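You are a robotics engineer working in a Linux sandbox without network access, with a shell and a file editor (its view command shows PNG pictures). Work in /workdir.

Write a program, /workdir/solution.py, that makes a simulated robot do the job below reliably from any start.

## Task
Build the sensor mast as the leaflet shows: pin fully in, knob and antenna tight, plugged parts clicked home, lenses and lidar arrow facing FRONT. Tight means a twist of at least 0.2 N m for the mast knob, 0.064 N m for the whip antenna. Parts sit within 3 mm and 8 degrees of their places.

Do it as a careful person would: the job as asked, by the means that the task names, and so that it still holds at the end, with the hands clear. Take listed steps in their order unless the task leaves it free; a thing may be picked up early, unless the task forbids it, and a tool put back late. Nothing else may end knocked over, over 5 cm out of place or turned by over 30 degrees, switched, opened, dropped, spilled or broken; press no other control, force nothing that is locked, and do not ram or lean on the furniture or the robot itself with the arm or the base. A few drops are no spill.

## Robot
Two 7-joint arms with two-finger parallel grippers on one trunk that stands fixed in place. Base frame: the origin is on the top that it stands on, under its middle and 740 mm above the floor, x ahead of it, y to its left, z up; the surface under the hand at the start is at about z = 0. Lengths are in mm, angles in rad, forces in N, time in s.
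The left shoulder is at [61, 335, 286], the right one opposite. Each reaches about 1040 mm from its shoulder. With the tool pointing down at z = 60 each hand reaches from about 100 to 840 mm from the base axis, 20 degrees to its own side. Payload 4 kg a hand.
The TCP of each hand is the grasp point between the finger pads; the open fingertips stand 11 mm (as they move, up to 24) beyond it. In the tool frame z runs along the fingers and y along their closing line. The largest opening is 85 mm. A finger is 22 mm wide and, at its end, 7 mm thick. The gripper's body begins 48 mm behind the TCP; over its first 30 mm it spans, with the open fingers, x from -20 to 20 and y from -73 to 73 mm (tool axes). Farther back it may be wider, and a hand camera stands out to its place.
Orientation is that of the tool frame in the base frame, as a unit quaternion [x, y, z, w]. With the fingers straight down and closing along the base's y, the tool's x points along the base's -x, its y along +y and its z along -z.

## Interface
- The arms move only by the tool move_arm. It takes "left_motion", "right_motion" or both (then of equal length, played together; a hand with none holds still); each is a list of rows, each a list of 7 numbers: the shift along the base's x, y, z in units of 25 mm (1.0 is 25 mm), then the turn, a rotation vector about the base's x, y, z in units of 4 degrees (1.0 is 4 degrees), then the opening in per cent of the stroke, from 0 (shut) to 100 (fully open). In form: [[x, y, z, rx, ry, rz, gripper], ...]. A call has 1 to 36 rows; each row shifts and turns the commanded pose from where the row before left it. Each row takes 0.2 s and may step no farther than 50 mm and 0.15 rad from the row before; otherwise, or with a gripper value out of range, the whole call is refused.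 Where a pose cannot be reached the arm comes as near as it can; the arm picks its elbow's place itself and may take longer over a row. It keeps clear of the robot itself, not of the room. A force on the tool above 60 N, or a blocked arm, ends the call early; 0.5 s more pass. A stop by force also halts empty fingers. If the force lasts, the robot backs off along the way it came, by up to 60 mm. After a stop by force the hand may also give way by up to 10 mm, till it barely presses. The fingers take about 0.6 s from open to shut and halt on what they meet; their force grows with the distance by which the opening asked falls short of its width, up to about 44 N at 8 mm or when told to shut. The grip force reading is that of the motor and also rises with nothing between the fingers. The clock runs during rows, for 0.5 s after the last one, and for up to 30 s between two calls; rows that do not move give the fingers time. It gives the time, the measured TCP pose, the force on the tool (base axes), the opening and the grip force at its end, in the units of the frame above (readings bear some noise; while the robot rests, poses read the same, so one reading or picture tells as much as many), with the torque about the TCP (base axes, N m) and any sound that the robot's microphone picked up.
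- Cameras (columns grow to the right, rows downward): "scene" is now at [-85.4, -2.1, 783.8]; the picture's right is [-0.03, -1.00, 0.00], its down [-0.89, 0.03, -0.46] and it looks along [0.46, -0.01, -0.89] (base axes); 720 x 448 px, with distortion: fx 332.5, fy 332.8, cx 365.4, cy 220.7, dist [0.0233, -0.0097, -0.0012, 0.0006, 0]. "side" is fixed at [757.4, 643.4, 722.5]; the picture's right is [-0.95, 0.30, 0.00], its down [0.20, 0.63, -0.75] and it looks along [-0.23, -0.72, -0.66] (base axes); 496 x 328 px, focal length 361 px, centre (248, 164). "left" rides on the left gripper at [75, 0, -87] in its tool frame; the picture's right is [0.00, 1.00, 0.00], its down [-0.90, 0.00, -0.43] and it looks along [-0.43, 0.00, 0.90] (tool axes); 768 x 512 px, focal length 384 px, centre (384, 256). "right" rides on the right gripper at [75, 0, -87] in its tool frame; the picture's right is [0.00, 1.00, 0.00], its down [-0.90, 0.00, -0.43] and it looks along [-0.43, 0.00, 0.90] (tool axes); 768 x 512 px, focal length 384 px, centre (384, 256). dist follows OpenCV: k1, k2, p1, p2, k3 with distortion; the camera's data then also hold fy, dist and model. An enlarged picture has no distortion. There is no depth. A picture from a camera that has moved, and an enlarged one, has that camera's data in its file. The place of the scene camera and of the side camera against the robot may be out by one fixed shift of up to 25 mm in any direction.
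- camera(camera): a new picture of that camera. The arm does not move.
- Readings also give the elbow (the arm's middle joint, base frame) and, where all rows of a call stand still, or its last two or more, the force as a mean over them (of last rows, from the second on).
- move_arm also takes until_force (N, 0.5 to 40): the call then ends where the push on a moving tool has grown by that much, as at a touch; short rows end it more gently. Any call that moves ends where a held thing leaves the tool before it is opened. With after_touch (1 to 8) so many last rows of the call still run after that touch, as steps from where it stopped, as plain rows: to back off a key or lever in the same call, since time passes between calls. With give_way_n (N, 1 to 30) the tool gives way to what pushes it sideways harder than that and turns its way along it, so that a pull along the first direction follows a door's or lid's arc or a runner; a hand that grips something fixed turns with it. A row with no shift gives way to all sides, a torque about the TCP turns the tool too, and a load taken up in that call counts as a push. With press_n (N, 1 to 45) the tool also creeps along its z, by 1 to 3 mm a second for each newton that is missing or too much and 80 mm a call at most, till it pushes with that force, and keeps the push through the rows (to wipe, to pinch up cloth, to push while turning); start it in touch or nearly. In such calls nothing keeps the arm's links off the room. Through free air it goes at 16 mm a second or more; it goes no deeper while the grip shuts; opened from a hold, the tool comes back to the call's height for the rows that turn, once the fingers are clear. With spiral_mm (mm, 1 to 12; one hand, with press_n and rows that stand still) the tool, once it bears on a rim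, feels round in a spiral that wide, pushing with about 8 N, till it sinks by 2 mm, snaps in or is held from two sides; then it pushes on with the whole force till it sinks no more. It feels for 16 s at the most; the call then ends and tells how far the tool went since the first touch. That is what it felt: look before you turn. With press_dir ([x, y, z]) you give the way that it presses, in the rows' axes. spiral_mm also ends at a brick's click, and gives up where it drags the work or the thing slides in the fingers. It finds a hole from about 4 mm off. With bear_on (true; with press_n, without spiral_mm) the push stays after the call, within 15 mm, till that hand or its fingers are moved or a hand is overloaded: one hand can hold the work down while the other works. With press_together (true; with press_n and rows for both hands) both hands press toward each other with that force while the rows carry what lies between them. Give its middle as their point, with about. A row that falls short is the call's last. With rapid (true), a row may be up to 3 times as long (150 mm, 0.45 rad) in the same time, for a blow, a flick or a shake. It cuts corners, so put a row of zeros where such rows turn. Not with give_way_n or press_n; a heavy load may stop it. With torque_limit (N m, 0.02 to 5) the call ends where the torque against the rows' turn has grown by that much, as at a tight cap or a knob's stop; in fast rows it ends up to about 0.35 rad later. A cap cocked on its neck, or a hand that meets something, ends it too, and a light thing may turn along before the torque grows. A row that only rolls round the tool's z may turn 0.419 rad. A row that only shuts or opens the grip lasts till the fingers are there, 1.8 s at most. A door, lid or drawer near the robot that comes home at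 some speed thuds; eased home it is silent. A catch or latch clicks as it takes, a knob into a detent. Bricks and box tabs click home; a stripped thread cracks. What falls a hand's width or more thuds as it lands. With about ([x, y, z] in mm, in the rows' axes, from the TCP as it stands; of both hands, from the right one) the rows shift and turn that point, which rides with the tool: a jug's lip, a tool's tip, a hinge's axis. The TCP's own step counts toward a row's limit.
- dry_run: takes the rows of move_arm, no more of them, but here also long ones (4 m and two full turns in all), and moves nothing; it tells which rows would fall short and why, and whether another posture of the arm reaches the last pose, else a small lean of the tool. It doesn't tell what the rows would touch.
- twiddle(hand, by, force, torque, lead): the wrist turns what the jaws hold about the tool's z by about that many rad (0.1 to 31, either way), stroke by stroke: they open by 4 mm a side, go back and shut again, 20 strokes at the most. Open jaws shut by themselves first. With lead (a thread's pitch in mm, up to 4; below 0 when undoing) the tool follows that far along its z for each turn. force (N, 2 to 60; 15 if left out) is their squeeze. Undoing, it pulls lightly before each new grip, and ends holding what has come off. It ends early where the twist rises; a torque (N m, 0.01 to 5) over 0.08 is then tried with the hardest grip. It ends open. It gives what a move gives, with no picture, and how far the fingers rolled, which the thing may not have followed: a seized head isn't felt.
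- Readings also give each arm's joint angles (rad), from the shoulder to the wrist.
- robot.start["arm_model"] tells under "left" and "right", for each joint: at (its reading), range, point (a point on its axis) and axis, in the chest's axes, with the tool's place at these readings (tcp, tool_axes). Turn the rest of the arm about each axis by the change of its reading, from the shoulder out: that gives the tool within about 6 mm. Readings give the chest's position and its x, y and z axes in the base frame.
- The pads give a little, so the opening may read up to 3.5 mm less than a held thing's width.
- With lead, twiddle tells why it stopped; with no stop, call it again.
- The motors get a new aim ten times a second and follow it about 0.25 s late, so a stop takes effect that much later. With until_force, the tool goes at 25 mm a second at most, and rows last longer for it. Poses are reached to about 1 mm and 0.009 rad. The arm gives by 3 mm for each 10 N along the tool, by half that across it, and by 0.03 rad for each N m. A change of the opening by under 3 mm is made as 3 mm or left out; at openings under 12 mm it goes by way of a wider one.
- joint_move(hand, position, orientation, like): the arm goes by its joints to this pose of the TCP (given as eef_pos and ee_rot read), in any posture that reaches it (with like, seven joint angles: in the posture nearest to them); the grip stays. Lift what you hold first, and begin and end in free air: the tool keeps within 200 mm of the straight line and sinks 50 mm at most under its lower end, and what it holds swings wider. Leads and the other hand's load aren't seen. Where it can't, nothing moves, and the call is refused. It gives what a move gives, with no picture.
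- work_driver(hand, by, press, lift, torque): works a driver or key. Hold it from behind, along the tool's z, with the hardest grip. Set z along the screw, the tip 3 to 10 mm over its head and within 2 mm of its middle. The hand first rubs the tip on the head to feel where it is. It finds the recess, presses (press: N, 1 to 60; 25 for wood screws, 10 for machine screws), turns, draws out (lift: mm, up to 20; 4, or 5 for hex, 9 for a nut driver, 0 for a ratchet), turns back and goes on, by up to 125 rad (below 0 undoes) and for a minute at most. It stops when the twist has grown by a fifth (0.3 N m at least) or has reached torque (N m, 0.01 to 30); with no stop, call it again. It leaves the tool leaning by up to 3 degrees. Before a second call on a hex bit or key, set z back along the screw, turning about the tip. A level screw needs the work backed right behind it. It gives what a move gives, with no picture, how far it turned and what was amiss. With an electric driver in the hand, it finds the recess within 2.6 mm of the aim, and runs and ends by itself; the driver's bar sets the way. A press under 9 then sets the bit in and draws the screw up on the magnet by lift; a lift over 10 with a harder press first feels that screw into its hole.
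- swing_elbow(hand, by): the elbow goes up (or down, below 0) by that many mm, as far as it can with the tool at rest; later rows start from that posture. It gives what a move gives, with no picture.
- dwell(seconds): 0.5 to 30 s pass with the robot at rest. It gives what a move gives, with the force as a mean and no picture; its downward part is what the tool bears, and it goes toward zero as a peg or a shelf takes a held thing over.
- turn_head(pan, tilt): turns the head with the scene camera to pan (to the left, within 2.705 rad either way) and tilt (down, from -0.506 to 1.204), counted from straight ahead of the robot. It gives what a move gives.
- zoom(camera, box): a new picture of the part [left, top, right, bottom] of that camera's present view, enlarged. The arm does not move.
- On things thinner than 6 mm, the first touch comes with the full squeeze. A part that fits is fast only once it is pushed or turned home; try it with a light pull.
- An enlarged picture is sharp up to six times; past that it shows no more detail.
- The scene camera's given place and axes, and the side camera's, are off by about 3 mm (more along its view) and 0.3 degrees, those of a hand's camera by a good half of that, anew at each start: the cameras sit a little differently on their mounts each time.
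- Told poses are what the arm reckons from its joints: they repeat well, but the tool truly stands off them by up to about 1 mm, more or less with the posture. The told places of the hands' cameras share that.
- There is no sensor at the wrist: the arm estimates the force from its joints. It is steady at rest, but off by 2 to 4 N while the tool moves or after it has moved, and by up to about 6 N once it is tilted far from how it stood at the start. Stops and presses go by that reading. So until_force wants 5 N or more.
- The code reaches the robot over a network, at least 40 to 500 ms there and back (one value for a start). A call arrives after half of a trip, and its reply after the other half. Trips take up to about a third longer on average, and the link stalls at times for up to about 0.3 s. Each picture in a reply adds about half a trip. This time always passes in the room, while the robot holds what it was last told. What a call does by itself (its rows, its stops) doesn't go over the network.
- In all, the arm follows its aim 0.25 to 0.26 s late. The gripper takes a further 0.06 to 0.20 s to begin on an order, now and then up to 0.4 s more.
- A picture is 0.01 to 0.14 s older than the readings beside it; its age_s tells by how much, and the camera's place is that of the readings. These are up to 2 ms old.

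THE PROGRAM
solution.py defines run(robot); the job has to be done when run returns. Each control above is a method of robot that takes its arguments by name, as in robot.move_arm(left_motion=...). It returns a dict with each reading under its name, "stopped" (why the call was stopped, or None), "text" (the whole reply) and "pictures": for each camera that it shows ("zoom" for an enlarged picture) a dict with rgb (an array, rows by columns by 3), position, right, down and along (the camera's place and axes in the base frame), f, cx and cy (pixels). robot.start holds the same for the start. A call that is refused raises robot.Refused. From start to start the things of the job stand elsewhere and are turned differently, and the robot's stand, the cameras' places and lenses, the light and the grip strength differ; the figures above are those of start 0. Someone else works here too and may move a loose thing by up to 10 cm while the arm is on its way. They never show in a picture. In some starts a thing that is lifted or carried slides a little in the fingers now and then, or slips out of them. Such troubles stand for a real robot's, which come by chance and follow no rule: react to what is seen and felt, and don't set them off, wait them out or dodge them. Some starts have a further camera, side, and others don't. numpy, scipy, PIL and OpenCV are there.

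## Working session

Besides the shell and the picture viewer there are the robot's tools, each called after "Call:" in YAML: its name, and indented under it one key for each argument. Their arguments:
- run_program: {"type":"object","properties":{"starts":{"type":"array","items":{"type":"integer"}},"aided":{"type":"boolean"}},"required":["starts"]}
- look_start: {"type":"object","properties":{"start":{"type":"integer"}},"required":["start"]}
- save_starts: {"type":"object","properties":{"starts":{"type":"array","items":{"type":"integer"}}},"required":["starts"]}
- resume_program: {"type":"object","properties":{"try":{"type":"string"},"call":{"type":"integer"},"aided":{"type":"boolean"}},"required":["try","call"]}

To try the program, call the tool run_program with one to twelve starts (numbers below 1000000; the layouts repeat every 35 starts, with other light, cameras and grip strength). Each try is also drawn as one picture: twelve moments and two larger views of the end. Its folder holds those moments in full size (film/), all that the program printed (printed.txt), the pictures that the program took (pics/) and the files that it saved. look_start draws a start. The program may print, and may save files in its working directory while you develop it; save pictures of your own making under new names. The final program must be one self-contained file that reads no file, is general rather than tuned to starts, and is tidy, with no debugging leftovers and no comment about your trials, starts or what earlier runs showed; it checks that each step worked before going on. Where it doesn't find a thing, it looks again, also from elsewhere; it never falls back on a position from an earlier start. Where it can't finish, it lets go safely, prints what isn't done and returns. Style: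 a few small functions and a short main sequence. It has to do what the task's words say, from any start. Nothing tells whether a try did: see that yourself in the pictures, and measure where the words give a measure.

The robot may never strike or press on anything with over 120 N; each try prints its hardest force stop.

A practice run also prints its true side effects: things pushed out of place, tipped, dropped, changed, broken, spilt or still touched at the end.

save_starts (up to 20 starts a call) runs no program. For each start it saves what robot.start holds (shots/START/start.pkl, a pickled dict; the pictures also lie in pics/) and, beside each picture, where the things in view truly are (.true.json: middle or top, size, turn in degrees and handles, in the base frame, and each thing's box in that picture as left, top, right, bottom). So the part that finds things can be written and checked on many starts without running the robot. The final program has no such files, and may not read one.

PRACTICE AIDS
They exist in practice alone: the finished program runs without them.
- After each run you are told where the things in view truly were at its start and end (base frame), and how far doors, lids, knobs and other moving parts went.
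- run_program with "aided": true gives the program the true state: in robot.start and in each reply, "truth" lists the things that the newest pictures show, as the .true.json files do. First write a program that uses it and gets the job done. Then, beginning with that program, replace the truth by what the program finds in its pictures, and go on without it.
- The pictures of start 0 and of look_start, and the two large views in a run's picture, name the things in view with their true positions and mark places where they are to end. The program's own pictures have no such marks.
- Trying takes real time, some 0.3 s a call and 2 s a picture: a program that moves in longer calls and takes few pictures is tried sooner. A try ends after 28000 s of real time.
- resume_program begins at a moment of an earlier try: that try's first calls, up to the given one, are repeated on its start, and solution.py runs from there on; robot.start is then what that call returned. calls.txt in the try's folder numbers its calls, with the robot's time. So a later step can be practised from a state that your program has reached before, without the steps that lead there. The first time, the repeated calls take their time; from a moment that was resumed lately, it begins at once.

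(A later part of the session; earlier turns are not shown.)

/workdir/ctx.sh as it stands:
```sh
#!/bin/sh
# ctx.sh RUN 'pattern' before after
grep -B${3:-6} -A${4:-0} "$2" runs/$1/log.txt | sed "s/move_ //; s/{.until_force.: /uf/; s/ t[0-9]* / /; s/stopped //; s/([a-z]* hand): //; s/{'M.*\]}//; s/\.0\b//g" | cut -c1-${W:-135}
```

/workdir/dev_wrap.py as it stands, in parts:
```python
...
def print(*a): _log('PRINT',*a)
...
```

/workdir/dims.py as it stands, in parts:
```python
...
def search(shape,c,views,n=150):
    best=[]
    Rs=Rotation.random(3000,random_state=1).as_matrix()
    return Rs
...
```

```bash
cd /workdir && sed -n '90,345p' runs/035_start199/log.txt | sed "s/move_ //; s/{.until_force.: /uf/; s/ t[0-9]* / /; s/stopped //; s/([a-z]* hand): //; s/{'M.*\]}//; s/\.0\b//g" | cut -c1-150
```

```text
  #92 l joint   p [612.5 346.3 259.3] F [2 -0 -0] w 0  
  #93 l joint   p [380 570.1 429.8] F [2 1 1] w 0  
  #94 r joint   p [474.3 -311.1 219.8] F [-1 -0 0] w 33.1  
  #96 r joint   p [474.6 -162.8 219.9] F [-0 -0 -1] w 33.1  
   fit36 settle deck m0.80 n1144 d [0 -0 0.1] [0 0 0] mid [416.2 -237.6 29.1] tilt [0]
   fit38 inspect deck m0.80 n1 d [-0.8 -0.7 0.4] [-0.2 -0.1 -0] mid [416.2 -237.6 29.1] tilt [0]
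PLAN deck cost 1.3 right  w 32 tilts 0 0 tip [0 0 1] cpu 2.1
  #98 r [0 0 0]  p [474.9 -162.9 220.2] F [0 -0 -1] w 40.6  
  #99 r joint   p [430.2 -237.5 111.7] F [0 0 0] w 40.6  
   fit40 last_look deck m0.84 n368 d [0.5 -0.3 -0] [-0 -0 -0] mid [416.8 -237.9 29.1] tilt [0]
  #101 r [0.5 -0.3 -20]  p [430.7 -237.4 91.8] F [-0 -1 0] w 40.6  
  #102 r [0 -0 -35] uf14} p [430.7 -237.9 56.5] F [1 -0 1] w 40.2  
  #103 r [0 0 0]  p [430.8 -237.8 56.6] F [0 -0 2] w 31.6  
  #104 r [0 0 45] uf20} p [431.5 -238.2 102.2] F [1 -1 -3] w 31.6  
  #105 r joint   p [464 -118.2 200.6] F [0 -1 -2] w 31.6  
  #106 r joint   p [494.8 0.3 200.2] F [-0 -1 -1] w 31.6  
  #108 r [-160 0 0]  p [335 -0.2 201.1] F [0 0 -2] w 31.6  
  #110 r [160 0 0]  p [495.3 -0.3 200.7] F [-1 0 -2] w 31.6  
   fit41 sight_host foot m0.80 n514 d [0.3 -0.4 -1.6] [0.1 0 -0.2] mid [495 -0.3 35.5] tilt [0]
   fit42 sight_load deck m0.71 n253 d [-0 -0.2 0.1] [0.1 -0.2 -0.1] mid [481.3 -0.6 173.3] tilt [0]
   fit43 sight_load deck m0.72 n1 d [-0.1 0 -0.1] [-0.2 0 0.1] mid [481.3 -0.5 173.3] tilt [0]
  #112 r [0.4 -0.3 -18.9]  p [495.2 -0.2 181.6] F [0 -1 -1] w 31.6  
  #113 r [-0.1 0.1 -46.5] uf9} p [495.1 0.4 144.8] F [-1 0 -1] w 31.6 in row 16 touch 
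  #114 r [0.1 -0.1 53.9]  p [495.1 -0.6 198.4] F [-0 0 -2] w 31.6  
  #116 r [-160 0 0]  p [335.2 -0.5 199.1] F [0 -1 -2] w 31.6  
  #118 r [160 0 0]  p [495.7 -0.2 198.2] F [-1 -1 -2] w 31.6  
   fit44 sight_host foot m0.83 n517 d [0.1 -0 0.2] [-0 -0 0.1] mid [495 -0.3 35.7] tilt [0]
   fit45 sight_load deck m0.26 n260 d [-1.5 1.8 -1.4] [-1.1 0.6 -0] mid [479.9 1.3 169.6] tilt [1]
   fit46 sight_load deck m0.74 n1 d [-0.1 0.2 7.3] [-0.3 -0.8 -0.1] mid [481.5 -0.6 163.5] tilt [1]
  #120 r [0.2 -0 -9.3]  p [495 0 189.4] F [-1 -1 -2] w 31.6  
  #121 r [-0 0.1 -46.5] uf9} p [495.4 -0.1 159.9] F [-0 -0 0] w 0 in row 11 the held thing left the tool 
PRINT deck: it slipped out of the fingers
  #122 r [0 0 0]  p [495.8 0 160.1] F [-1 -0 0] w 8.2  
  #123 r [0.4 -0.7 55]  p [496.5 -0.6 215] F [1 -1 1] w 8.2  
  #124 r joint   p [420 -31.2 417.3] F [0 -0 1] w 8.2  
  #126 r joint   p [486 -240.7 413.9] F [0 -1 2] w 8.2  
  #128 r joint   p [379.8 -570.9 429.8] F [0 -1 0] w 8.2  
  #129 l joint   p [558.4 406.7 414.7] F [1 -1 -1] w 0  
  #131 l joint   p [481.8 205 411.3] F [-0 1 0] w 0  
   fit47 find_leaflet leaflet m0.88 n1 d [-0.1 -1.4 0.5] [-0 -0 -0.1] mid [183.2 24.9 132.7] tilt [0]
   fit49 find_again board m0.93 n1 d [-0.1 -1 0.3] [0 0 -0.1] mid [499.6 0.6 5.8] tilt [0]
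   fit51 find_again foot m0.14 n1 d [-168.3 163.8 0.3] [0 -0 20] mid [326.7 163.6 36] tilt [0]
STOCK 4 knob[530 -135 25] beacon[549 253 22] receiver[436 384 12] lamp[547 -275 23] lamp[310 -408 43] lidar[630 254 21] camera[523 -385 24] camera[396
  #133 l joint   p [518.2 74.5 234.5] F [0 0 1] w 0  
  #135 l joint   p [437.5 -61.8 250.1] F [1 1 -0] w 0  
   fit53 settle deck m0.29 n911 d [0.2 -0.1 1] [0 -0 0] mid [475.9 2.3 92.3] tilt [20]
   fit55 inspect deck m0.29 n1 d [24.7 20 40.4] [-28.8 -3.4 -176.3] mid [475.9 2.3 92.3] tilt [20]
  #137 l joint   p [501.5 251.7 416.7] F [1 -1 -1] w 0  
  #139 l joint   p [417.9 140.3 422.8] F [0 1 0] w 0  
  #141 l joint   p [379.8 570.5 429.8] F [1 1 1] w 0  
  #142 r joint   p [401.3 -233 405.1] F [-1 -4 2] w 8.2  
  #144 r joint   p [483.5 -348.3 422] F [-0 -1 1] w 8.2  
   fit57 find_leaflet leaflet m0.87 n1 d [0.2 1.2 -0.3] [0 -0 0] mid [183.4 26.1 132.4] tilt [0]
   fit59 find_again board m0.94 n1 d [-0.1 -0.5 0.2] [-0 -0 0] mid [499.5 0 5.7] tilt [0]
   fit61 find_again foot m0.18 n1 d [-148.3 14.5 0.5] [-0 0 -20.9] mid [178.4 178 36.5] tilt [0]
STOCK 4 knob[530 -128 16] beacon[550 254 20] receiver[436 392 6] lamp[545 -270 17] lamp[315 294 18] lidar[389 201 33] camera[636 255 22] camera[523 -3
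  #146 r joint   p [592.5 -138.4 401] F [-0 -2 1] w 8.2  
  #148 r joint   p [514.6 -350.4 409.6] F [-1 -1 2] w 8.2  
  #150 r joint   p [333.2 -138.1 401] F [-1 -1 1] w 8.2  
  #152 r joint   p [254.6 -351.1 410.2] F [-0 -1 2] w 8.2  
  #154 r joint   p [380.2 -570.2 430] F [-1 0 -1] w 8.2  
  #155 l joint   p [580.1 506 409] F [0 -0 -0] w 0  
  #157 l joint   p [397.5 475.5 414.8] F [2 0 1] w 0  
   fit63 find_leaflet leaflet m0.83 n1 d [0.2 -0.1 0.7] [0 -0 -0] mid [183.6 26 133.1] tilt [0]
   fit65 find_again board m0.93 n1 d [0.1 0.3 0.1] [0 -0 0] mid [499.6 0.3 5.6] tilt [0]
   fit67 find_again foot m0.24 n1 d [16.9 -3.3 -0.2] [-0 -0 10.5] mid [195.3 174.8 36.3] tilt [0]
STOCK 10 knob[529 -135 22] beacon[549 253 22] receiver[436 384 12] lamp[547 -275 22] lamp[315 295 18] lidar[389 201 33] camera[634 253 24] camera[523 
  #159 l joint   p [421.6 -10.8 244.5] F [2 1 0] w 0  
  #161 l joint   p [519.6 116.1 230.7] F [-1 0 1] w 0  
   fit69 settle deck m0.33 n631 d [-0 0 0] [-0 0 -0] mid [486.6 -3.9 67.1] tilt [149]
   fit71 inspect deck m0.33 n1 d [5.8 -27.4 25.8] [170.6 3.8 47.6] mid [486.6 -3.9 67.1] tilt [149]
  #163 l joint   p [501.2 251.7 416.8] F [0 1 -0] w 0  
  #165 l joint   p [368.8 63.6 416.8] F [1 0 0] w 0  
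  #167 l joint   p [467.1 319.7 409] F [1 -1 0] w 0  
  #168 l joint   p [379.4 570.2 430.3] F [2 0 1] w 0  
  #169 r joint   p [401.6 -233.5 404.4] F [-0 -2 2] w 8.2  
  #171 r joint   p [483.1 -346.9 422.8] F [0 -1 1] w 8.2  
   fit73 find_leaflet leaflet m0.86 n1 d [-0.3 0.7 -1.1] [-0 0 -0] mid [183.3 26.6 132] tilt [0]
   fit75 find_again board m0.96 n1 d [-0.4 0.1 0.2] [-0 -0 0] mid [499.2 0.4 5.7] tilt [0]
   fit77 find_again foot m0.25 n1 d [-0.5 -0.4 0.8] [-0 0 1.6] mid [194.8 174.4 37.1] tilt [0]
STOCK 4 knob[529 -135 23] beacon[549 254 22] receiver[436 393 6] lamp[315 294 18] lamp[549 -275 12] lidar[389 201 33] camera[635 256 22] camera[523 -3
  #173 r joint   p [593 -137.7 401.3] F [0 -1 1] w 8.2  
  #175 r joint   p [514.2 -352.3 410] F [1 -1 2] w 8.2  
  #177 r joint   p [333.4 -137.2 400.8] F [1 -1 2] w 8.2  
  #179 r joint   p [254.7 -350.9 409.4] F [1 -1 2] w 8.2  
  #181 r joint   p [380.8 -570.1 430] F [-0 -0 1] w 8.2  
  #182 l joint   p [580.1 506.8 409.1] F [0 0 -1] w 0  
  #184 l joint   p [396.7 476 414.7] F [2 2 -1] w 0  
   fit79 find_leaflet leaflet m0.82 n1 d [0.1 -0.6 0.7] [0 -0 -0] mid [183.4 26 132.7] tilt [0]
   fit81 find_again board m0.93 n1 d [0.2 -0.1 0.2] [0 -0 -0] mid [499.4 0.3 5.7] tilt [0]
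   fit83 find_again foot m0.24 n1 d [0.1 -0.2 -0.3] [-0 -0 -0.2] mid [194.8 174.2 36.9] tilt [0]
STOCK 10 knob[529 -135 23] beacon[549 253 22] receiver[437 384 12] lamp[547 -275 23] lamp[315 295 18] lidar[389 201 33] camera[634 253 25] camera[523 
  #186 l joint   p [401 -33.2 307.8] F [1 2 1] w 0  
  #188 l joint   p [509.4 75 308.2] F [-0 0 0] w 0  
   fit85 settle deck m0.65 n1016 d [-0.3 -0.2 0.5] [-0 -0 -0] mid [480.7 0.3 110.9] tilt [0]
   fit87 inspect deck m0.74 n1 d [3.3 1 -2.2] [0 0.1 0] mid [481 0.5 110.4] tilt [2]
PLAN deck cost 24.8 left ASIDE w 32 tilts 2 0 tip [0 0 1] cpu 30.5
  #190 l [0 0 0]  p [509.4 75.1 308.1] F [-1 0 1] w 40.2  
  #191 l joint   p [492.9 0.2 192.8] F [1 1 1] w 40.2  
   fit89 last_look deck m0.76 n342 d [0.3 0.3 -0.1] [0.1 -0.3 -0.1] mid [481.3 0.8 110.2] tilt [2]
  #193 l [0.6 0.1 -20.1]  p [493.5 0.5 173.2] F [0 2 0] w 40.2  
  #194 l [1.2 0.1 -35] uf14} p [494.6 0.7 138.1] F [2 1 1] w 40.2  
  #195 l [0 0 0]  p [494.4 0.8 138.2] F [1 2 2] w 31.6  
  #196 l [0 0 45] uf20} p [494.7 0.2 183.9] F [0 1 -2] w 31.6  
  #197 l joint   p [477.5 -2.9 166.5] F [1 -0 -0] w 31.6 the force on the tool passed its limit at 66 N (the readings are from after the stop) {'stops
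PRINT deck: the force on the tool passed its limit at 66 N (the readings are from after the stop); the commanded pose is now the measured one
  #198 l [0 0 35] uf15} p [477.3 -2.1 200.8] F [2 1 -2] w 31.6  {'stops so far': '1, the hardest at 66 N'}
  #199 l joint   p [427.7 0.1 138.2] F [1 -0 0] w 0 the held thing left the tool {'stops so far': '1, the hardest at 66 N'}
    TRUTH sensor deck [447 31 62] -102 52
  #200 l joint   p [403.8 295.8 407.8] F [3 1 2] w 0  {'stops so far': '1, the hardest at 66 N'}
  #202 l joint   p [350.6 153.5 413.4] F [2 2 -1] w 0  {'stops so far': '1, the hardest at 66 N'}
  #204 l joint   p [427 344.8 418.9] F [1 0 1] w 0  {'stops so far': '1, the hardest at 66 N'}
  #205 l joint   p [380.1 570.4 429.6] F [1 -0 1] w 0  {'stops so far': '1, the hardest at 66 N'}
  #206 r joint   p [401.9 -233.3 404.7] F [-1 -1 2] w 8.2  {'stops so far': '1, the hardest at 66 N'}
  #208 r joint   p [483.1 -347.3 423.2] F [-0 -1 2] w 8.2  {'stops so far': '1, the hardest at 66 N'}
   fit90 find_leaflet leaflet m0.87 n1 d [0.5 -0.5 0.4] [0 -0 -0] mid [183.8 25.5 133.1] tilt [0]
   fit92 find_again board m0.93 n1 d [-0.2 -0.6 0.1] [-0 -0 0] mid [499.2 -0.3 5.6] tilt [0]
   fit94 find_again foot m0.23 n1 d [-1.9 -0 1] [-0 -0 2.9] mid [193 174.2 37.9] tilt [0]
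STOCK 4 knob[529 -134 21] beacon[550 253 21] receiver[437 384 12] lamp[549 -274 13] lamp[315 293 20] lidar[390 199 35] camera[634 253 24] camera[523 -
  #210 r joint   p [592.4 -138.6 401.1] F [-0 -1 2] w 8.2  {'stops so far': '1, the hardest at 66 N'}
  #212 r joint   p [513.6 -353 409.2] F [-1 -2 2] w 8.2  {'stops so far': '1, the hardest at 66 N'}
  #214 r joint   p [333.3 -138.9 400.6] F [-0 -2 1] w 8.2  {'stops so far': '1, the hardest at 66 N'}
  #216 r joint   p [254.9 -351.5 409.8] F [-0 -0 3] w 8.2  {'stops so far': '1, the hardest at 66 N'}
  #218 r joint   p [380.9 -569.9 430] F [-0 0 0] w 8.2  {'stops so far': '1, the hardest at 66 N'}
  #219 l joint   p [579.8 505.6 409] F [1 1 -1] w 0  {'stops so far': '1, the hardest at 66 N'}
  #221 l joint   p [396.4 475.5 414.7] F [1 1 -2] w 0  {'stops so far': '1, the hardest at 66 N'}
   fit96 find_leaflet leaflet m0.83 n1 d [-0.1 -0.1 0.4] [0 -0 0] mid [183.8 25.5 133.5] tilt [0]
   fit98 find_again board m0.91 n1 d [0.2 0.2 0.1] [-0 -0 -0] mid [499.4 -0.1 5.6] tilt [0]
   fit100 find_again foot m0.23 n1 d [3.3 -3 -0] [-0 0 -4.4] mid [196.3 171.3 37.8] tilt [0]
STOCK 10 knob[529 -135 22] beacon[549 253 22] receiver[436 384 13] lamp[547 -275 23] lamp[315 294 19] lidar[389 199 34] camera[634 252 25] camera[523 
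  #223 l joint   p [286.3 -84.4 304] F [1 0 1] w 0  {'stops so far': '1, the hardest at 66 N'}
  #225 l joint   p [233.3 -154 341.1] F [-0 1 0] w 0  {'stops so far': '1, the hardest at 66 N'}
   fit102 settle deck m0.29 n228 d [2 0.3 -0.1] [-0 -0 -1] mid [197.1 -149.4 116.3] tilt [80]
   fit104 inspect deck m0.29 n1 d [-19.7 45.6 -18.5] [-166.5 -40.1 12.9] mid [197.1 -149.4 116.3] tilt [80]
  #227 l joint   p [564.4 272.6 417.2] F [2 -1 -0] w 0  {'stops so far': '1, the hardest at 66 N'}
  #229 l joint   p [515.1 127.4 416.1] F [1 0 -1] w 0  {'stops so far': '1, the hardest at 66 N'}
  #231 l joint   p [379.6 570.1 429.6] F [1 0 1] w 0  {'stops so far': '1, the hardest at 66 N'}
  #232 r joint   p [402 -232.8 404.8] F [-1 -1 2] w 8.2  {'stops so far': '1, the hardest at 66 N'}
  #234 r joint   p [483.7 -348.7 422.4] F [-1 0 2] w 8.2  {'stops so far': '1, the hardest at 66 N'}
   fit106 find_leaflet leaflet m0.84 n1 d [-0.3 0.8 0] [0 0 0] mid [183.4 26.3 133.5] tilt [0]
   fit108 find_again board m0.93 n1 d [0 0.6 -0.1] [0 0 -0.1] mid [499.4 0.5 5.4] tilt [0]
   fit110 find_again foot m0.17 n1 d [-143 97 1.1] [0 -0 28] mid [53.3 268.3 38.9] tilt [0]
STOCK 4 knob[529 -134 22] beacon[549 254 22] receiver[436 385 12] lamp[547 -275 23] lamp[320 -416 30] lidar[388 201 32] camera[635 258 27] camera[523 
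  #236 r joint   p [594 -137.5 400.7] F [-1 -3 2] w 8.2  {'stops so far': '1, the hardest at 66 N'}
  #238 r joint   p [514.6 -350.8 409.5] F [-0 -1 2] w 8.2  {'stops so far': '1, the hardest at 66 N'}
  #240 r joint   p [332.9 -137.1 401.3] F [1 -1 2] w 8.2  {'stops so far': '1, the hardest at 66 N'}
  #242 r joint   p [254.4 -351 409.9] F [0 -2 2] w 8.2  {'stops so far': '1, the hardest at 66 N'}
  #244 r joint   p [380.4 -570.5 430.1] F [-0 1 2] w 8.2  {'stops so far': '1, the hardest at 66 N'}
  #245 l joint   p [580.2 506.1 408.6] F [-0 1 -0] w 0  {'stops so far': '1, the hardest at 66 N'}
  #247 l joint   p [397.1 475.8 414.8] F [2 1 1] w 0  {'stops so far': '1, the hardest at 66 N'}
   fit112 find_leaflet leaflet m0.82 n1 d [0.1 -0.3 0.1] [0 -0 -0] mid [183.5 26 133.7] tilt [0]
   fit114 find_again board m0.92 n1 d [0 0 -0.1] [0 0 0] mid [499.4 0.5 5.4] tilt [0]
   fit116 find_again foot m0.16 n1 d [-5.7 1.2 -0.2] [0 -0 0.6] mid [47.7 269.5 38.8] tilt [0]
STOCK 10 knob[529 -135 22] beacon[549 254 22] receiver[436 384 13] lamp[547 -275 22] lamp[314 295 18] lidar[388 201 32] camera[633 253 25] camera[523 
  #249 l joint   p [480.3 436.5 409.2] F [0 1 -0] w 0  {'stops so far': '1, the hardest at 66 N'}
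  #251 l joint   p [402.4 233.6 404.8] F [-0 2 -1] w 0  {'stops so far': '1, the hardest at 66 N'}
  #253 l joint   p [379.8 570.1 429.6] F [2 -0 1] w 0  {'stops so far': '1, the hardest at 66 N'}
  #254 r joint   p [401.4 -233.1 404.9] F [-1 -2 3] w 8.2  {'stops so far': '1, the hardest at 66 N'}
  #256 r joint   p [482.9 -347.6 423.6] F [-0 -2 2] w 8.2  {'stops so far': '1, the hardest at 66 N'}
   fit118 find_leaflet leaflet m0.89 n1 d [0.3 -0.5 -0.1] [-0 0 0] mid [183.8 25.5 133.6] tilt [0]
   fit120 find_again board m0.90 n1 d [-0 -0.1 -0.1] [0 0 0] mid [499.4 0.4 5.4] tilt [0]
   fit122 find_again foot m0.14 n1 d [-67.9 58.2 0.1] [-0 -0 -6.6] mid [-20.2 327.7 38.9] tilt [0]
STOCK 4 knob[530 -135 22] beacon[550 253 21] receiver[436 385 11] lamp[547 -276 22] lamp[313 300 12] lidar[389 199 34] camera[634 253 24] camera[523 -
  #258 r joint   p [593 -137.7 400.7] F [-1 -2 1] w 8.2  {'stops so far': '1, the hardest at 66 N'}
  #260 r joint   p [514 -350.4 409.3] F [0 -1 2] w 8.2  {'stops so far': '1, the hardest at 66 N'}
  #262 r joint   p [332.7 -137.2 400.8] F [-1 -1 2] w 8.2  {'stops so far': '1, the hardest at 66 N'}
  #264 r joint   p [254 -350.3 409.7] F [1 -0 2] w 8.2  {'stops so far': '1, the hardest at 66 N'}
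  #266 r joint   p [380.1 -569.8 430] F [0 -0 2] w 8.2  {'stops so far': '1, the hardest at 66 N'}
  #267 l joint   p [579.8 506.4 409.2] F [-1 0 -0] w 0  {'stops so far': '1, the hardest at 66 N'}
  #269 l joint   p [397.3 476.5 414.7] F [2 0 -0] w 0  {'stops so far': '1, the hardest at 66 N'}
   fit124 find_leaflet leaflet m0.84 n1 d [0 0.2 0.1] [-0 0 -0] mid [183.8 25.7 133.7] tilt [0]
   fit126 find_again board m0.90 n1 d [0.1 0.1 -0.1] [0 0 0] mid [499.5 0.6 5.4] tilt [0]
   fit128 find_again foot m0.08 n1 d [-2.8 1.1 0] [-0 0 11.6] mid [-23.1 328.8 38.9] tilt [0]
STOCK 10 knob[530 -135 22] beacon[549 253 22] receiver[436 384 12] lamp[547 -276 21] lamp[314 295 17] lidar[389 200 34] camera[633 253 25] camera[523 
  #271 l joint   p [401.6 -4 259.4] F [2 0 -1] w 0  {'stops so far': '1, the hardest at 66 N'}
  #273 l joint   p [538.6 62.6 253] F [1 1 1] w 0  {'stops so far': '1, the hardest at 66 N'}
   fit130 settle deck m0.51 n990 d [-0 -0 0] [0 -0 -0] mid [448.2 31 61.2] tilt [50]
   fit132 inspect deck m0.51 n1 d [-35.6 5.6 -10.8] [34.4 158.7 -2.5] mid [448.2 31 61.2] tilt [50]
PLAN deck cost 5.6 left  w 32 tilts 56 50 tip [-0 -0 6] cpu 14
  #275 l [0 0 0]  p [538.6 62.5 252.9] F [0 1 1] w 40.2  {'M': [0.59, 0.93, 0.49], 'stops so far': '1, the hardest at 66 N'}
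  #276 l joint   p [465.2 23.4 252.3] F [3 0 -0] w 40.2  {'stops so far': '1, the hardest at 66 N'}
  #277 l joint   p [392.4 -16 100.5] F [4 1 0] w 40.2  {'stops so far': '1, the hardest at 66 N'}
   fit134 last_look deck m0.65 n512 d [-1.3 -0 -0] [-0.1 -1.7 0.1] mid [446.6 31 61.6] tilt [52]
  #279 l [8.1 12.9 -12.2]  p [400.1 -3.4 88.4] F [3 -0 -0] w 40.2  {'stops so far': '1, the hardest at 66 N'}
  #280 l [18.6 22.5 -19.3] uf14} p [417.5 17.7 70] F [-2 1 4] w 40.2  {'stops so far': '1, the hardest at 66 N'}
  #281 l [0 0 0]  p [417.1 18 70.5] F [-2 2 4] w 31.6  {'M': [-1.74, 1.37, 3.83], 'stops so far': '1, the hardest at 66 N'}
  #282 l [0 0 45] uf20} p [418.3 19.5 113.9] F [3 1 -4] w 31.6  {'stops so far': '1, the hardest at 66 N'}
  #283 l joint   p [459.1 391.5 166.5] F [2 -0 -2] w 31.6  {'stops so far': '1, the hardest at 66 N'}
  #284 l joint   p [398.5 497.3 185] F [2 1 2] w 0 the held thing left the tool {'stops so far': '1, the hardest at 66 N'}
    TRUTH sensor deck [402 561 15] -23 3
PRINT deck: it slipped out of the fingers
  #285 l joint   p [557.6 255.4 415.1] F [2 1 0] w 0  {'stops so far': '1, the hardest at 66 N'}
  #287 l joint   p [477.5 186.1 414.7] F [1 2 -0] w 0  {'stops so far': '1, the hardest at 66 N'}
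  #289 l joint   p [379.9 570 429.4] F [1 1 1] w 0  {'stops so far': '1, the hardest at 66 N'}
  #290 r joint   p [401.1 -232.7 405.2] F [-1 -3 2] w 8.2  {'stops so far': '1, the hardest at 66 N'}
  #292 r joint   p [483.4 -347.8 423.1] F [-1 -1 3] w 8.2  {'stops so far': '1, the hardest at 66 N'}
   fit135 find_leaflet leaflet m0.85 n1 d [-0.4 0.2 0.1] [0 0 -0] mid [183.5 25.9 133.8] tilt [0]
   fit137 find_again board m0.93 n1 d [-0.2 -0.5 -0.1] [0 0 -0] mid [499.3 0.1 5.4] tilt [0]
   fit139 find_again foot m0.14 n1 d [-3.4 5.2 0] [0 0 -0.7] mid [-26.4 334 39] tilt [0]
STOCK 4 knob[529 -135 22] beacon[549 253 22] receiver[436 384 13] lamp[546 -275 23] lamp[309 291 16] lidar[388 200 33] camera[634 254 23] camera[523 -
  #294 r joint   p [379.7 -570.8 430] F [0 -0 0] w 8.2  {'stops so far': '1, the hardest at 66 N'}
  #295 l joint   p [435.4 616.8 216.7] F [0 1 1] w 0  {'stops so far': '1, the hardest at 66 N'}
  #297 l joint   p [400.5 466.3 206] F [2 1 -1] w 0  {'stops so far': '1, the hardest at 66 N'}
   fit141 settle deck m0.77 n1037 d [-0 -0.1 0.1] [0 0 0] mid [400.8 560.2 14.7] tilt [0]
   fit143 inspect deck m0.77 n1 d [0.2 0.7 0] [-0.7 -0.1 -0] mid [400.8 560.2 14.7] tilt [0]
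PLAN deck cost 4.2 left  w 32 tilts 40 40 tip [-0 0 6] cpu 0.9
  #299 l [0 0 0]  p [400.7 466.3 205.9] F [2 1 2] w 40.2  {'M': [1.61, 1.24, 0.68], 'stops so far': '1, the hardest at 66 N'}
  #300 l joint   p [407.3 497.2 121.1] F [2 1 2] w 40.2  {'stops so far': '1, the hardest at 66 N'}
  #301 l joint   p [441.8 528 83.7] F [2 2 2] w 40.2  {'stops so far': '1, the hardest at 66 N'}
   fit145 last_look deck m0.83 n363 d [0.7 0.3 -0.4] [-0.3 -0 0] mid [401.5 560.5 14.3] tilt [0]
  #303 l [-11.1 5.5 -15.6]  p [430.9 533.5 68.6] F [3 2 2] w 40.2  {'stops so far': '1, the hardest at 66 N'}
  #304 l [-20.8 8.5 -26.9] uf14} p [410.5 541.9 42.3] F [3 1 6] w 40.2  {'stops so far': '1, the hardest at 66 N'}
  #305 l [0 0 0]  p [409.9 542.3 43.1] F [3 1 8] w 31.6  {'M': [3.1, 1.24, 7.37], 'stops so far': '1, the hardest at 66 N'}
  #306 l [0 0 45] uf20} p [410.1 542.1 85.9] F [3 2 -1] w 31.6  {'stops so far': '1, the hardest at 66 N'}
  #307 l joint   p [174.5 561.6 415.9] F [2 2 -2] w 31.6  {'stops so far': '1, the hardest at 66 N'}
  #308 l joint   p [-21.2 556.9 419.6] F [1 1 -2] w 31.6  {'stops so far': '1, the hardest at 66 N'}
  #309 l joint   p [-146 418.6 419.6] F [1 1 -2] w 31.6  {'stops so far': '1, the hardest at 66 N'}
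#310 joint_move REFUSED it found no way there; nothing moved
  #311 l joint   p [-114.9 396.7 296.8] F [0 -1 -3] w 31.6  {'stops so far': '1, the hardest at 66 N'}
#312 joint_move REFUSED it found no way there; nothing moved
  #313 l [78.8 -52 -95]  p [-46.8 346.5 202.6] F [-21 5 -3] w 32  {'the left upper arm leant on something, up to 23 N': '', 'stops so far': '1, the ha
PRINT deck: the left arm falls short of its aim
  #314 l joint   p [-85.1 333.7 454.6] F [-0 0 -4] w 31.6  {'the left upper arm leant on something, up to 16 N': '', 'stops so far': '1, the hardest a
  #315 l joint   p [-13.1 359 468.4] F [-2 -1 -2] w 31.6  {'stops so far': '1, the hardest at 66 N'}
  #316 l joint   p [11.5 317.6 455.7] F [1 1 -0] w 31.6  {'stops so far': '1, the hardest at 66 N'}
  #317 l joint   p [118 502.4 396] F [1 1 0] w 31.6  {'stops so far': '1, the hardest at 66 N'}
  #318 l joint   p [316.6 413.9 349.1] F [0 1 -1] w 31.6  {'stops so far': '1, the hardest at 66 N'}
  #319 l joint   p [286.7 125.5 462.6] F [2 1 -2] w 31.6  {'stops so far': '1, the hardest at 66 N'}
  #320 l joint   p [454.2 21.7 148.7] F [-13 18 26] w 32.8  {'stops so far': '1, the hardest at 66 N'}
  #321 l [0 0 -68] uf9} p [454.8 23.1 148.8] F [-2 2 2] w 32.8 in row 3 touch {'stops so far': '1, the hardest at 66 N'}
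  #322 l [0 0 0]  p [455 23.2 148.9] F [-1 -1 1] w 40.6  {'M': [-1.21, -0.65, 0.88], 'stops so far': '1, the hardest at 66 N'}
    TRUTH sensor deck [441 -3 61] 83 52
  #323 l [-3.3 36.2 41.3]  p [450.8 57.7 188.6] F [0 -2 -1] w 40.6  {'stops so far': '1, the hardest at 66 N'}
  #324 l joint   p [405.2 365 408.9] F [1 -1 0] w 40.6  {'stops so far': '1, the hardest at 66 N'}
  #326 l joint   p [363.5 220.9 402.8] F [-0 1 1] w 40.6  {'stops so far': '1, the hardest at 66 N'}
  #328 l joint   p [379.8 569.7 429.7] F [2 -1 1] w 40.6  {'stops so far': '1, the hardest at 66 N'}
  #329 r joint   p [401.3 -233.2 404.4] F [-1 -2 2] w 8.2  {'stops so far': '1, the hardest at 66 N'}
  #331 r joint   p [483.2 -348.4 422.5] F [-1 -2 2] w 8.2  {'stops so far': '1, the hardest at 66 N'}
   fit146 find_leaflet leaflet m0.87 n1 d [0.9 0.1 -0] [0 0 0] mid [184.4 26 133.8] tilt [0]
   fit148 find_again board m0.91 n1 d [0.2 0.3 0.1] [-0 -0 0] mid [499.5 0.4 5.6] tilt [0]
   fit150 find_again foot m0.11 n1 d [-5.3 -1.8 0] [0 -0 17.9] mid [-31.7 332.3 39] tilt [0]
STOCK 4 knob[530 -135 22] beacon[550 254 20] receiver[437 386 11] lamp[547 -275 22] lamp[315 294 18] lidar[390 200 33] camera[635 255 24] camera[523 -
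  #333 r joint   p [488.8 -95.4 248.1] F [0 -1 1] w 8.2  {'stops so far': '1, the hardest at 66 N'}
  #335 r joint   p [409 41.2 264.1] F [-0 -1 1] w 8.2  {'stops so far': '1, the hardest at 66 N'}
   fit152 settle deck m0.51 n1025 d [0 0 0.3] [0 0 0] mid [441.7 -2.6 60.9] tilt [50]
   fit154 inspect deck m0.51 n1 d [-15.8 1.4 8.2] [-130.3 16.2 -122.6] mid [441.7 -2.6 60.9] tilt [50]
PLAN deck cost 7.8 left  w 32 tilts 55 50 tip [-0 0 6] cpu 15.7
  #337 l [0 0 0]  p [379.9 569.7 429.7] F [2 -1 1] w 40.6  {'M': [2.23, -0.61, 1.45], 'stops so far': '1, the hardest at 66 N'}
  #338 r joint   p [520.8 -293.1 351] F [0 1 1] w 8.2  {'stops so far': '1, the hardest at 66 N'}
  #339 r joint   p [379.7 -570.2 430.5] F [-0 -1 0] w 8.2  {'stops so far': '1, the hardest at 66 N'}
  #340 l joint   p [488.6 186.7 288] F [-1 0 0] w 40.6  {'stops so far': '1, the hardest at 66 N'}
  #341 l joint   p [422.4 57.2 122] F [-2 -0 -0] w 40.6  {'stops so far': '1, the hardest at 66 N'}
   fit156 last_look deck m0.68 n587 d [-1.3 -1 0.3] [-0.3 -1.4 -0] mid [440.7 -3.7 61.1] tilt [51]
  #343 l [3.2 -16.4 -11.8]  p [425.6 41.6 110.3] F [-3 1 1] w 40.6  {'stops so far': '1, the hardest at 66 N'}
  #344 l [9.9 -27.4 -19.4] uf14} p [434.4 15.2 91.6] F [-4 2 2] w 40.6  {'stops so far': '1, the hardest at 66 N'}
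  #345 l [0 0 0]  p [433.9 14.6 91.9] F [-5 3 3] w 32  {'M': [-4.61, 2.79, 3.1], 'stops so far': '1, the hardest at 66 N'}
```

```bash
cd /workdir && python - <<'E'
import glob,re,collections,numpy as np
d=collections.defaultdict(list)
for f in sorted(glob.glob('runs/0[23]*_start*/log.txt')):
    for l in open(f):
        m=re.search(r'find_again (\w+) m([\d.]+) n1 d \[([^\]]*)\]',l)
        if m: d[m[1]].append((float(m[2]),np.hypot(*map(float,m[3].split()[:2])),f.split('/')[1]))
for k,v in d.items():
    a=np.array([x[0] for x in v]); print(k,len(a),np.percentile(a,[0,1,5,25,50,100]).round(2))
    print('  low',[(x[0],round(x[1]),x[2]) for x in sorted(v) if '199' not in x[2]][:8])
    print('  far',[(x[0],round(x[1]),x[2]) for x in sorted(v,key=lambda x:-x[1]) if '199' not in x[2]][:8])
E
grep -c "check_seated" runs/032_start*/log.txt | head -12; W=160 ./ctx.sh 035_start164 '#380 ' 22 14
```

```text
board 423 [0.76 0.79 0.83 0.87 0.9  0.97]
  low [(0.76, 3, '026_start83'), (0.77, 2, '026_start71'), (0.78, 1, '030_start118'), (0.78, 1, '032_start143'), (0.79, 1, '027_start90'), (0.8, 1, '032_start140'), (0.8, 1, '028_start95'), (0.8, 3, '024_start46')]
  far [(0.88, 7, '032_start139'), (0.9, 7, '027_start86'), (0.92, 6, '022_start53'), (0.88, 6, '022_start51'), (0.83, 5, '028_start85'), (0.93, 5, '028_start100'), (0.88, 5, '030_start123'), (0.91, 4, '027_start78')]
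foot 269 [0.   0.   0.   0.72 0.77 0.83]
  low [(0.61, 1, '023_start56'), (0.61, 1, '022_start52'), (0.67, 1, '027_start70'), (0.67, 1, '022_start53'), (0.67, 1, '027_start78'), (0.68, 0, '027_start86'), (0.69, 0, '027_start59'), (0.69, 0, '027_start86')]
  far [(0.69, 3, '023_start49'), (0.77, 3, '026_start73'), (0.78, 3, '023_start59'), (0.69, 2, '022_start58'), (0.77, 2, '022_start58'), (0.75, 2, '026_start83'), (0.8, 2, '032_start142'), (0.79, 2, '028_start93')]
deck 154 [0.42 0.45 0.5  0.51 0.62 0.8 ]
  low [(0.42, 0, '030_start125'), (0.43, 0, '030_start125'), (0.46, 2, '030_start125'), (0.48, 0, '030_start125'), (0.49, 0, '027_start86'), (0.49, 2, '022_start63'), (0.5, 0, '022_start56'), (0.5, 0, '022_start56')]
  far [(0.77, 43, '026_start59'), (0.51, 14, '035_start164'), (0.52, 11, '035_start164'), (0.71, 3, '022_start57'), (0.69, 3, '032_start139'), (0.71, 2, '022_start63'), (0.46, 2, '030_start125'), (0.73, 2, '027_start85')]
runs/032_start133/log.txt:12
runs/032_start134/log.txt:12
runs/032_start135/log.txt:12
runs/032_start136/log.txt:12
runs/032_start137/log.txt:12
runs/032_start138/log.txt:12
runs/032_start139/log.txt:12
runs/032_start140/log.txt:12
runs/032_start141/log.txt:12
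runs/032_start142/log.txt:12
runs/032_start143/log.txt:12
runs/032_start144/log.txt:12
   fit117 settle camera m0.74 n442 d [0 -0 0.1] [-0 0 0] mid [634.1 253.1 25.5] tilt [32]
   fit119 inspect camera m0.74 n1 d [-0.8 -0.1 1.7] [-2.7 3.3 -0.8] mid [634.1 253.1 25.5] tilt [32]
PLAN camera cost 2.8 left  w 36 tilts 8 41 tip [0 -0 19] cpu 1.2
  #362 l [0 0 0]  p [647.3 283.1 163.3] F [1 0 1] w 44.3  
  #363 l joint   p [627.3 243.5 103.1] F [0 -0 0] w 44.3  
   fit121 last_look camera m0.85 n177 d [0.3 0.6 0.1] [-0.3 0.3 0.1] mid [634.4 253.8 25.5] tilt [33]
  #365 l [1.6 2.2 -11.4]  p [628.9 246.3 92] F [1 0 0] w 44.3  
  #366 l [2.7 3.5 -34.7] uf14} p [631.6 249.5 56.4] F [1 -1 1] w 44.3  
  #367 l [0 0 0]  p [631.3 249.3 57] F [0 0 1] w 35.9  
  #368 l [0 0 45] uf20} p [631.5 248.9 101.7] F [2 -1 -0] w 35.9  
  #369 l joint   p [568 84.6 219.6] F [3 -1 -0] w 35.9  
  #370 l joint   p [503.2 -81.9 220.1] F [3 -3 0] w 35.9  
  #371 l joint   p [503.3 -81.2 180] F [3 -2 0] w 35.9  
   fit122 sight_host deck m0.76 n120 d [0.2 0.2 0.1] [0.1 0.2 0.8] mid [480 0.4 110.7] tilt [1]
   fit123 sight_load camera m0.72 n176 d [-0.1 0.4 -0.2] [0.4 0.5 -0.1] mid [525.5 -81.1 156.7] tilt [1]
   fit124 sight_load camera m0.71 n1 d [0.1 0.4 0.2] [-0.4 0.6 -0.1] mid [525.6 -81 156.7] tilt [1]
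  #374 l [1.3 0.1 -16.7]  p [504.9 -80.9 162.9] F [2 -1 0] w 35.9  
  #375 l [0.3 -0 -14] uf9} p [505.8 -82.2 151.3] F [3 -3 2] w 35.9  
  #376 l [0 0 0] {'press_n': 12, 'press_dir': '[-0 0.1 -1]', 'give_way_n': 2} p [507.1 -84.4 148.4] F [2 -3 11] w 35.9  
  #377 l [0 0 0] {'press_n': 20, 'press_dir': '[-0 0.1 -1]', 'give_way_n': 2} p [507.7 -85.2 147.3] F [2 -5 19] w 35.9  {'M': [2.33, -4.57, 17.68], 'heard': 'sn
  #378 l [0 0 0]  p [507.5 -85.4 148.7] F [1 -4 1] w 43.7  
  #379 l [0.1 -1.3 15.4]  p [506.8 -83.9 149.2] F [4 -7 1] w 43.3  
  #380 l [-36.9 -0.5 40.7]  p [469.2 -82.2 188.5] F [2 -2 1] w 43.7  
    TRUTH square mast [484 -6 81] 82 1
    TRUTH lock pin [494 -7 42] 82 91
    TRUTH sensor deck [470 -3 111] 82 1
    TRUTH mast lidar [437 1 130] 82 1
    TRUTH mast knob [483 -5 138] 88 1
    TRUTH mast camera [505 -91 128] 83 1
    TRUTH head lamp [520 30 125] 82 1
    TRUTH head lamp [509 -49 125] 81 1
    TRUTH position receiver [431 -72 118] -98 1
    TRUTH mast foot [485 -6 36] 82 0
   fit125 sight_host deck m0.18 n169 d [0.3 0 0.2] [-0 0 0.9] mid [480.3 0.2 110.9] tilt [1]
   fit126 check_seated camera m0.24 n1 d [0.1 -0.1 2.8] [0.3 -0.4 -0.7] mid [527.6 -81.5 130.7] tilt [1]
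  #383 l joint   p [560.5 359.8 305.3] F [1 -1 0] w 43.7  
  #384 l joint   p [379.9 570.5 430.1] F [2 -0 1] w 43.7  
```

```bash
cd /workdir && cat src/a_geom.py | sed -n 1,90p; cat t29.py; cat tr.py; cat replay.py
```

```text
"""Builds the sensor mast: finds each part with the hand cameras, plans a grip and fits it."""
import contextlib
import itertools
from dataclasses import dataclass, replace
from functools import cached_property, lru_cache, reduce

import cv2
import numpy as np
from scipy.spatial import ConvexHull
from scipy.spatial.transform import Rotation

# ------------------------------------------------------------------ poses (4 x 4, mm)

X, Y, Z = np.eye(3)
DEG = np.pi / 180


def pose(rotation=np.eye(3), position=(0, 0, 0)):
    out = np.zeros(np.broadcast_shapes(np.shape(rotation)[:-2], np.shape(position)[:-1]) + (4, 4))
    out[..., :3, :3], out[..., :3, 3], out[..., 3, 3] = rotation, position, 1
    return out


def shift(vector):
    return pose(position=vector)


def over(x, y, z=0):
    return shift([x, y, z])


def turn(axis, degrees):
    return pose(Rotation.from_rotvec(np.multiply.outer(np.multiply(degrees, DEG), axis)).as_matrix())


def inverse(a):
    return np.linalg.inv(a)


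def carry(a, points):
    return points @ np.swapaxes(a[..., :3, :3], -1, -2) + a[..., None, :3, 3]


def place(a):
    return a[..., :3, 3]


def length(vectors):
    return np.sqrt(np.sum(np.square(vectors), axis=-1))


def unit(vectors):
    return vectors / np.maximum(length(vectors), 1e-9)[..., None]


def between(points, low, high):
    inside = (points > low) & (points < high)
    return inside[..., 0] & inside[..., 1] & inside[..., -1]


def gap(a, b):
    """The shift and the turn, in base axes, that lead from pose a to pose b."""
    spin = b[..., :3, :3] @ np.swapaxes(a[..., :3, :3], -1, -2)
    spin = Rotation.from_matrix(spin.reshape(-1, 3, 3)).as_rotvec().reshape(spin.shape[:-1])
    return np.concatenate([place(b) - place(a), spin], axis=-1)


def nudge(a, step):
    """Pose a after a shift and, if the step has one, a turn about its own origin, both in base axes."""
    if step.shape[-1] == 3:
        return shift(step) @ a
    return pose(Rotation.from_rotvec(step[..., 3:]).as_matrix() @ a[..., :3, :3], place(a) + step[..., :3])


def product(*poses):
    """Every chain of one pose from each of the given sets."""
    return reduce(lambda a, b: (a.reshape(-1, 1, 4, 4) @ b).reshape(-1, 4, 4), poses)


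def grid(xs, ys, z=0):
    return np.stack(np.broadcast_arrays(*np.meshgrid(xs, ys), z), -1).astype(float)


LEANS = turn(Z, np.arange(120) * 137.508) @ turn(Y, np.arccos(np.linspace(1, -1, 120)) / DEG)
DIRECTIONS = LEANS[:, :3, 2]


from t7 import *
from t16 import solve
for i in sys.argv[2:]:
    b,p,a=state(sys.argv[1],int(i)); print(i,place(inverse(b.kit)@shift(p.middle)),*solve(b,p,a[0]),flush=True)
# tr.py RUN a b name1,name2 : truth per call
import sys,pickle,glob
st,calls=pickle.load(open(glob.glob(f'runs/{sys.argv[1]}')[0]+'/rec.pkl','rb')); last={}
for i,(n,k,r) in enumerate(calls,1):
    if int(sys.argv[2])<=i<=int(sys.argv[3]) and isinstance(r,dict):
        o=[]
        for j,t in enumerate(r.get('truth') or []):
            if any(x in t['name'] for x in sys.argv[4].split(',')):
                s=f"{t['name'].split()[-1]} {[int(x) for x in t['centre']]} y{t.get('yaw',0):.0f} t{t.get('tilt',0):.0f}"
                if s not in last: o.append(s); last[s]=1
        if o or r.get('heard'): print(i,n,*o,r.get('heard') or '')
# replay.py RUN_DIR [own]: replays recorded replies through the current (or the run's own) code
import sys,os,glob,pickle,cv2,numpy as np
class Replay:
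    replay=True
    class Refused(Exception): pass
    class End(BaseException): pass
    def __init__(s,d,stop=10**9): s.start,s.calls=pickle.load(open(d+'/rec.pkl','rb')); s.i=0; s.stop=min(stop,len(s.calls)); s.pics=iter(sorted((f for f in glob.glob(d+'/pics/*.png') if '/000_' not in f),key=lambda f:int(os.path.basename(f).split('_')[0])))
    def __getattr__(s,name):
        def call(**k):
            if s.i>=s.stop or s.calls[s.i][0]!=name: raise RuntimeError(f'replay ends at {s.i} of {len(s.calls)}: {name}')
            rep=s.calls[s.i][2]; s.i+=1
            if isinstance(rep,str): raise s.Refused(rep)
            return {**rep,'pictures':{c:{**p,'rgb':cv2.imread(next(s.pics))[:,:,::-1].copy()} for c,p in rep['pictures'].items()}}
        return call
if __name__=='__main__':
    d=os.path.abspath(sys.argv[1]); f=(d if len(sys.argv)>2 else '/workdir')+'/solution.py'; os.makedirs(d+'/re',exist_ok=True); os.chdir(d+'/re'); g={'__name__':'__main__'}; exec(compile(open(f).read(),f,'exec'),g); g['run'](Replay(d))
```

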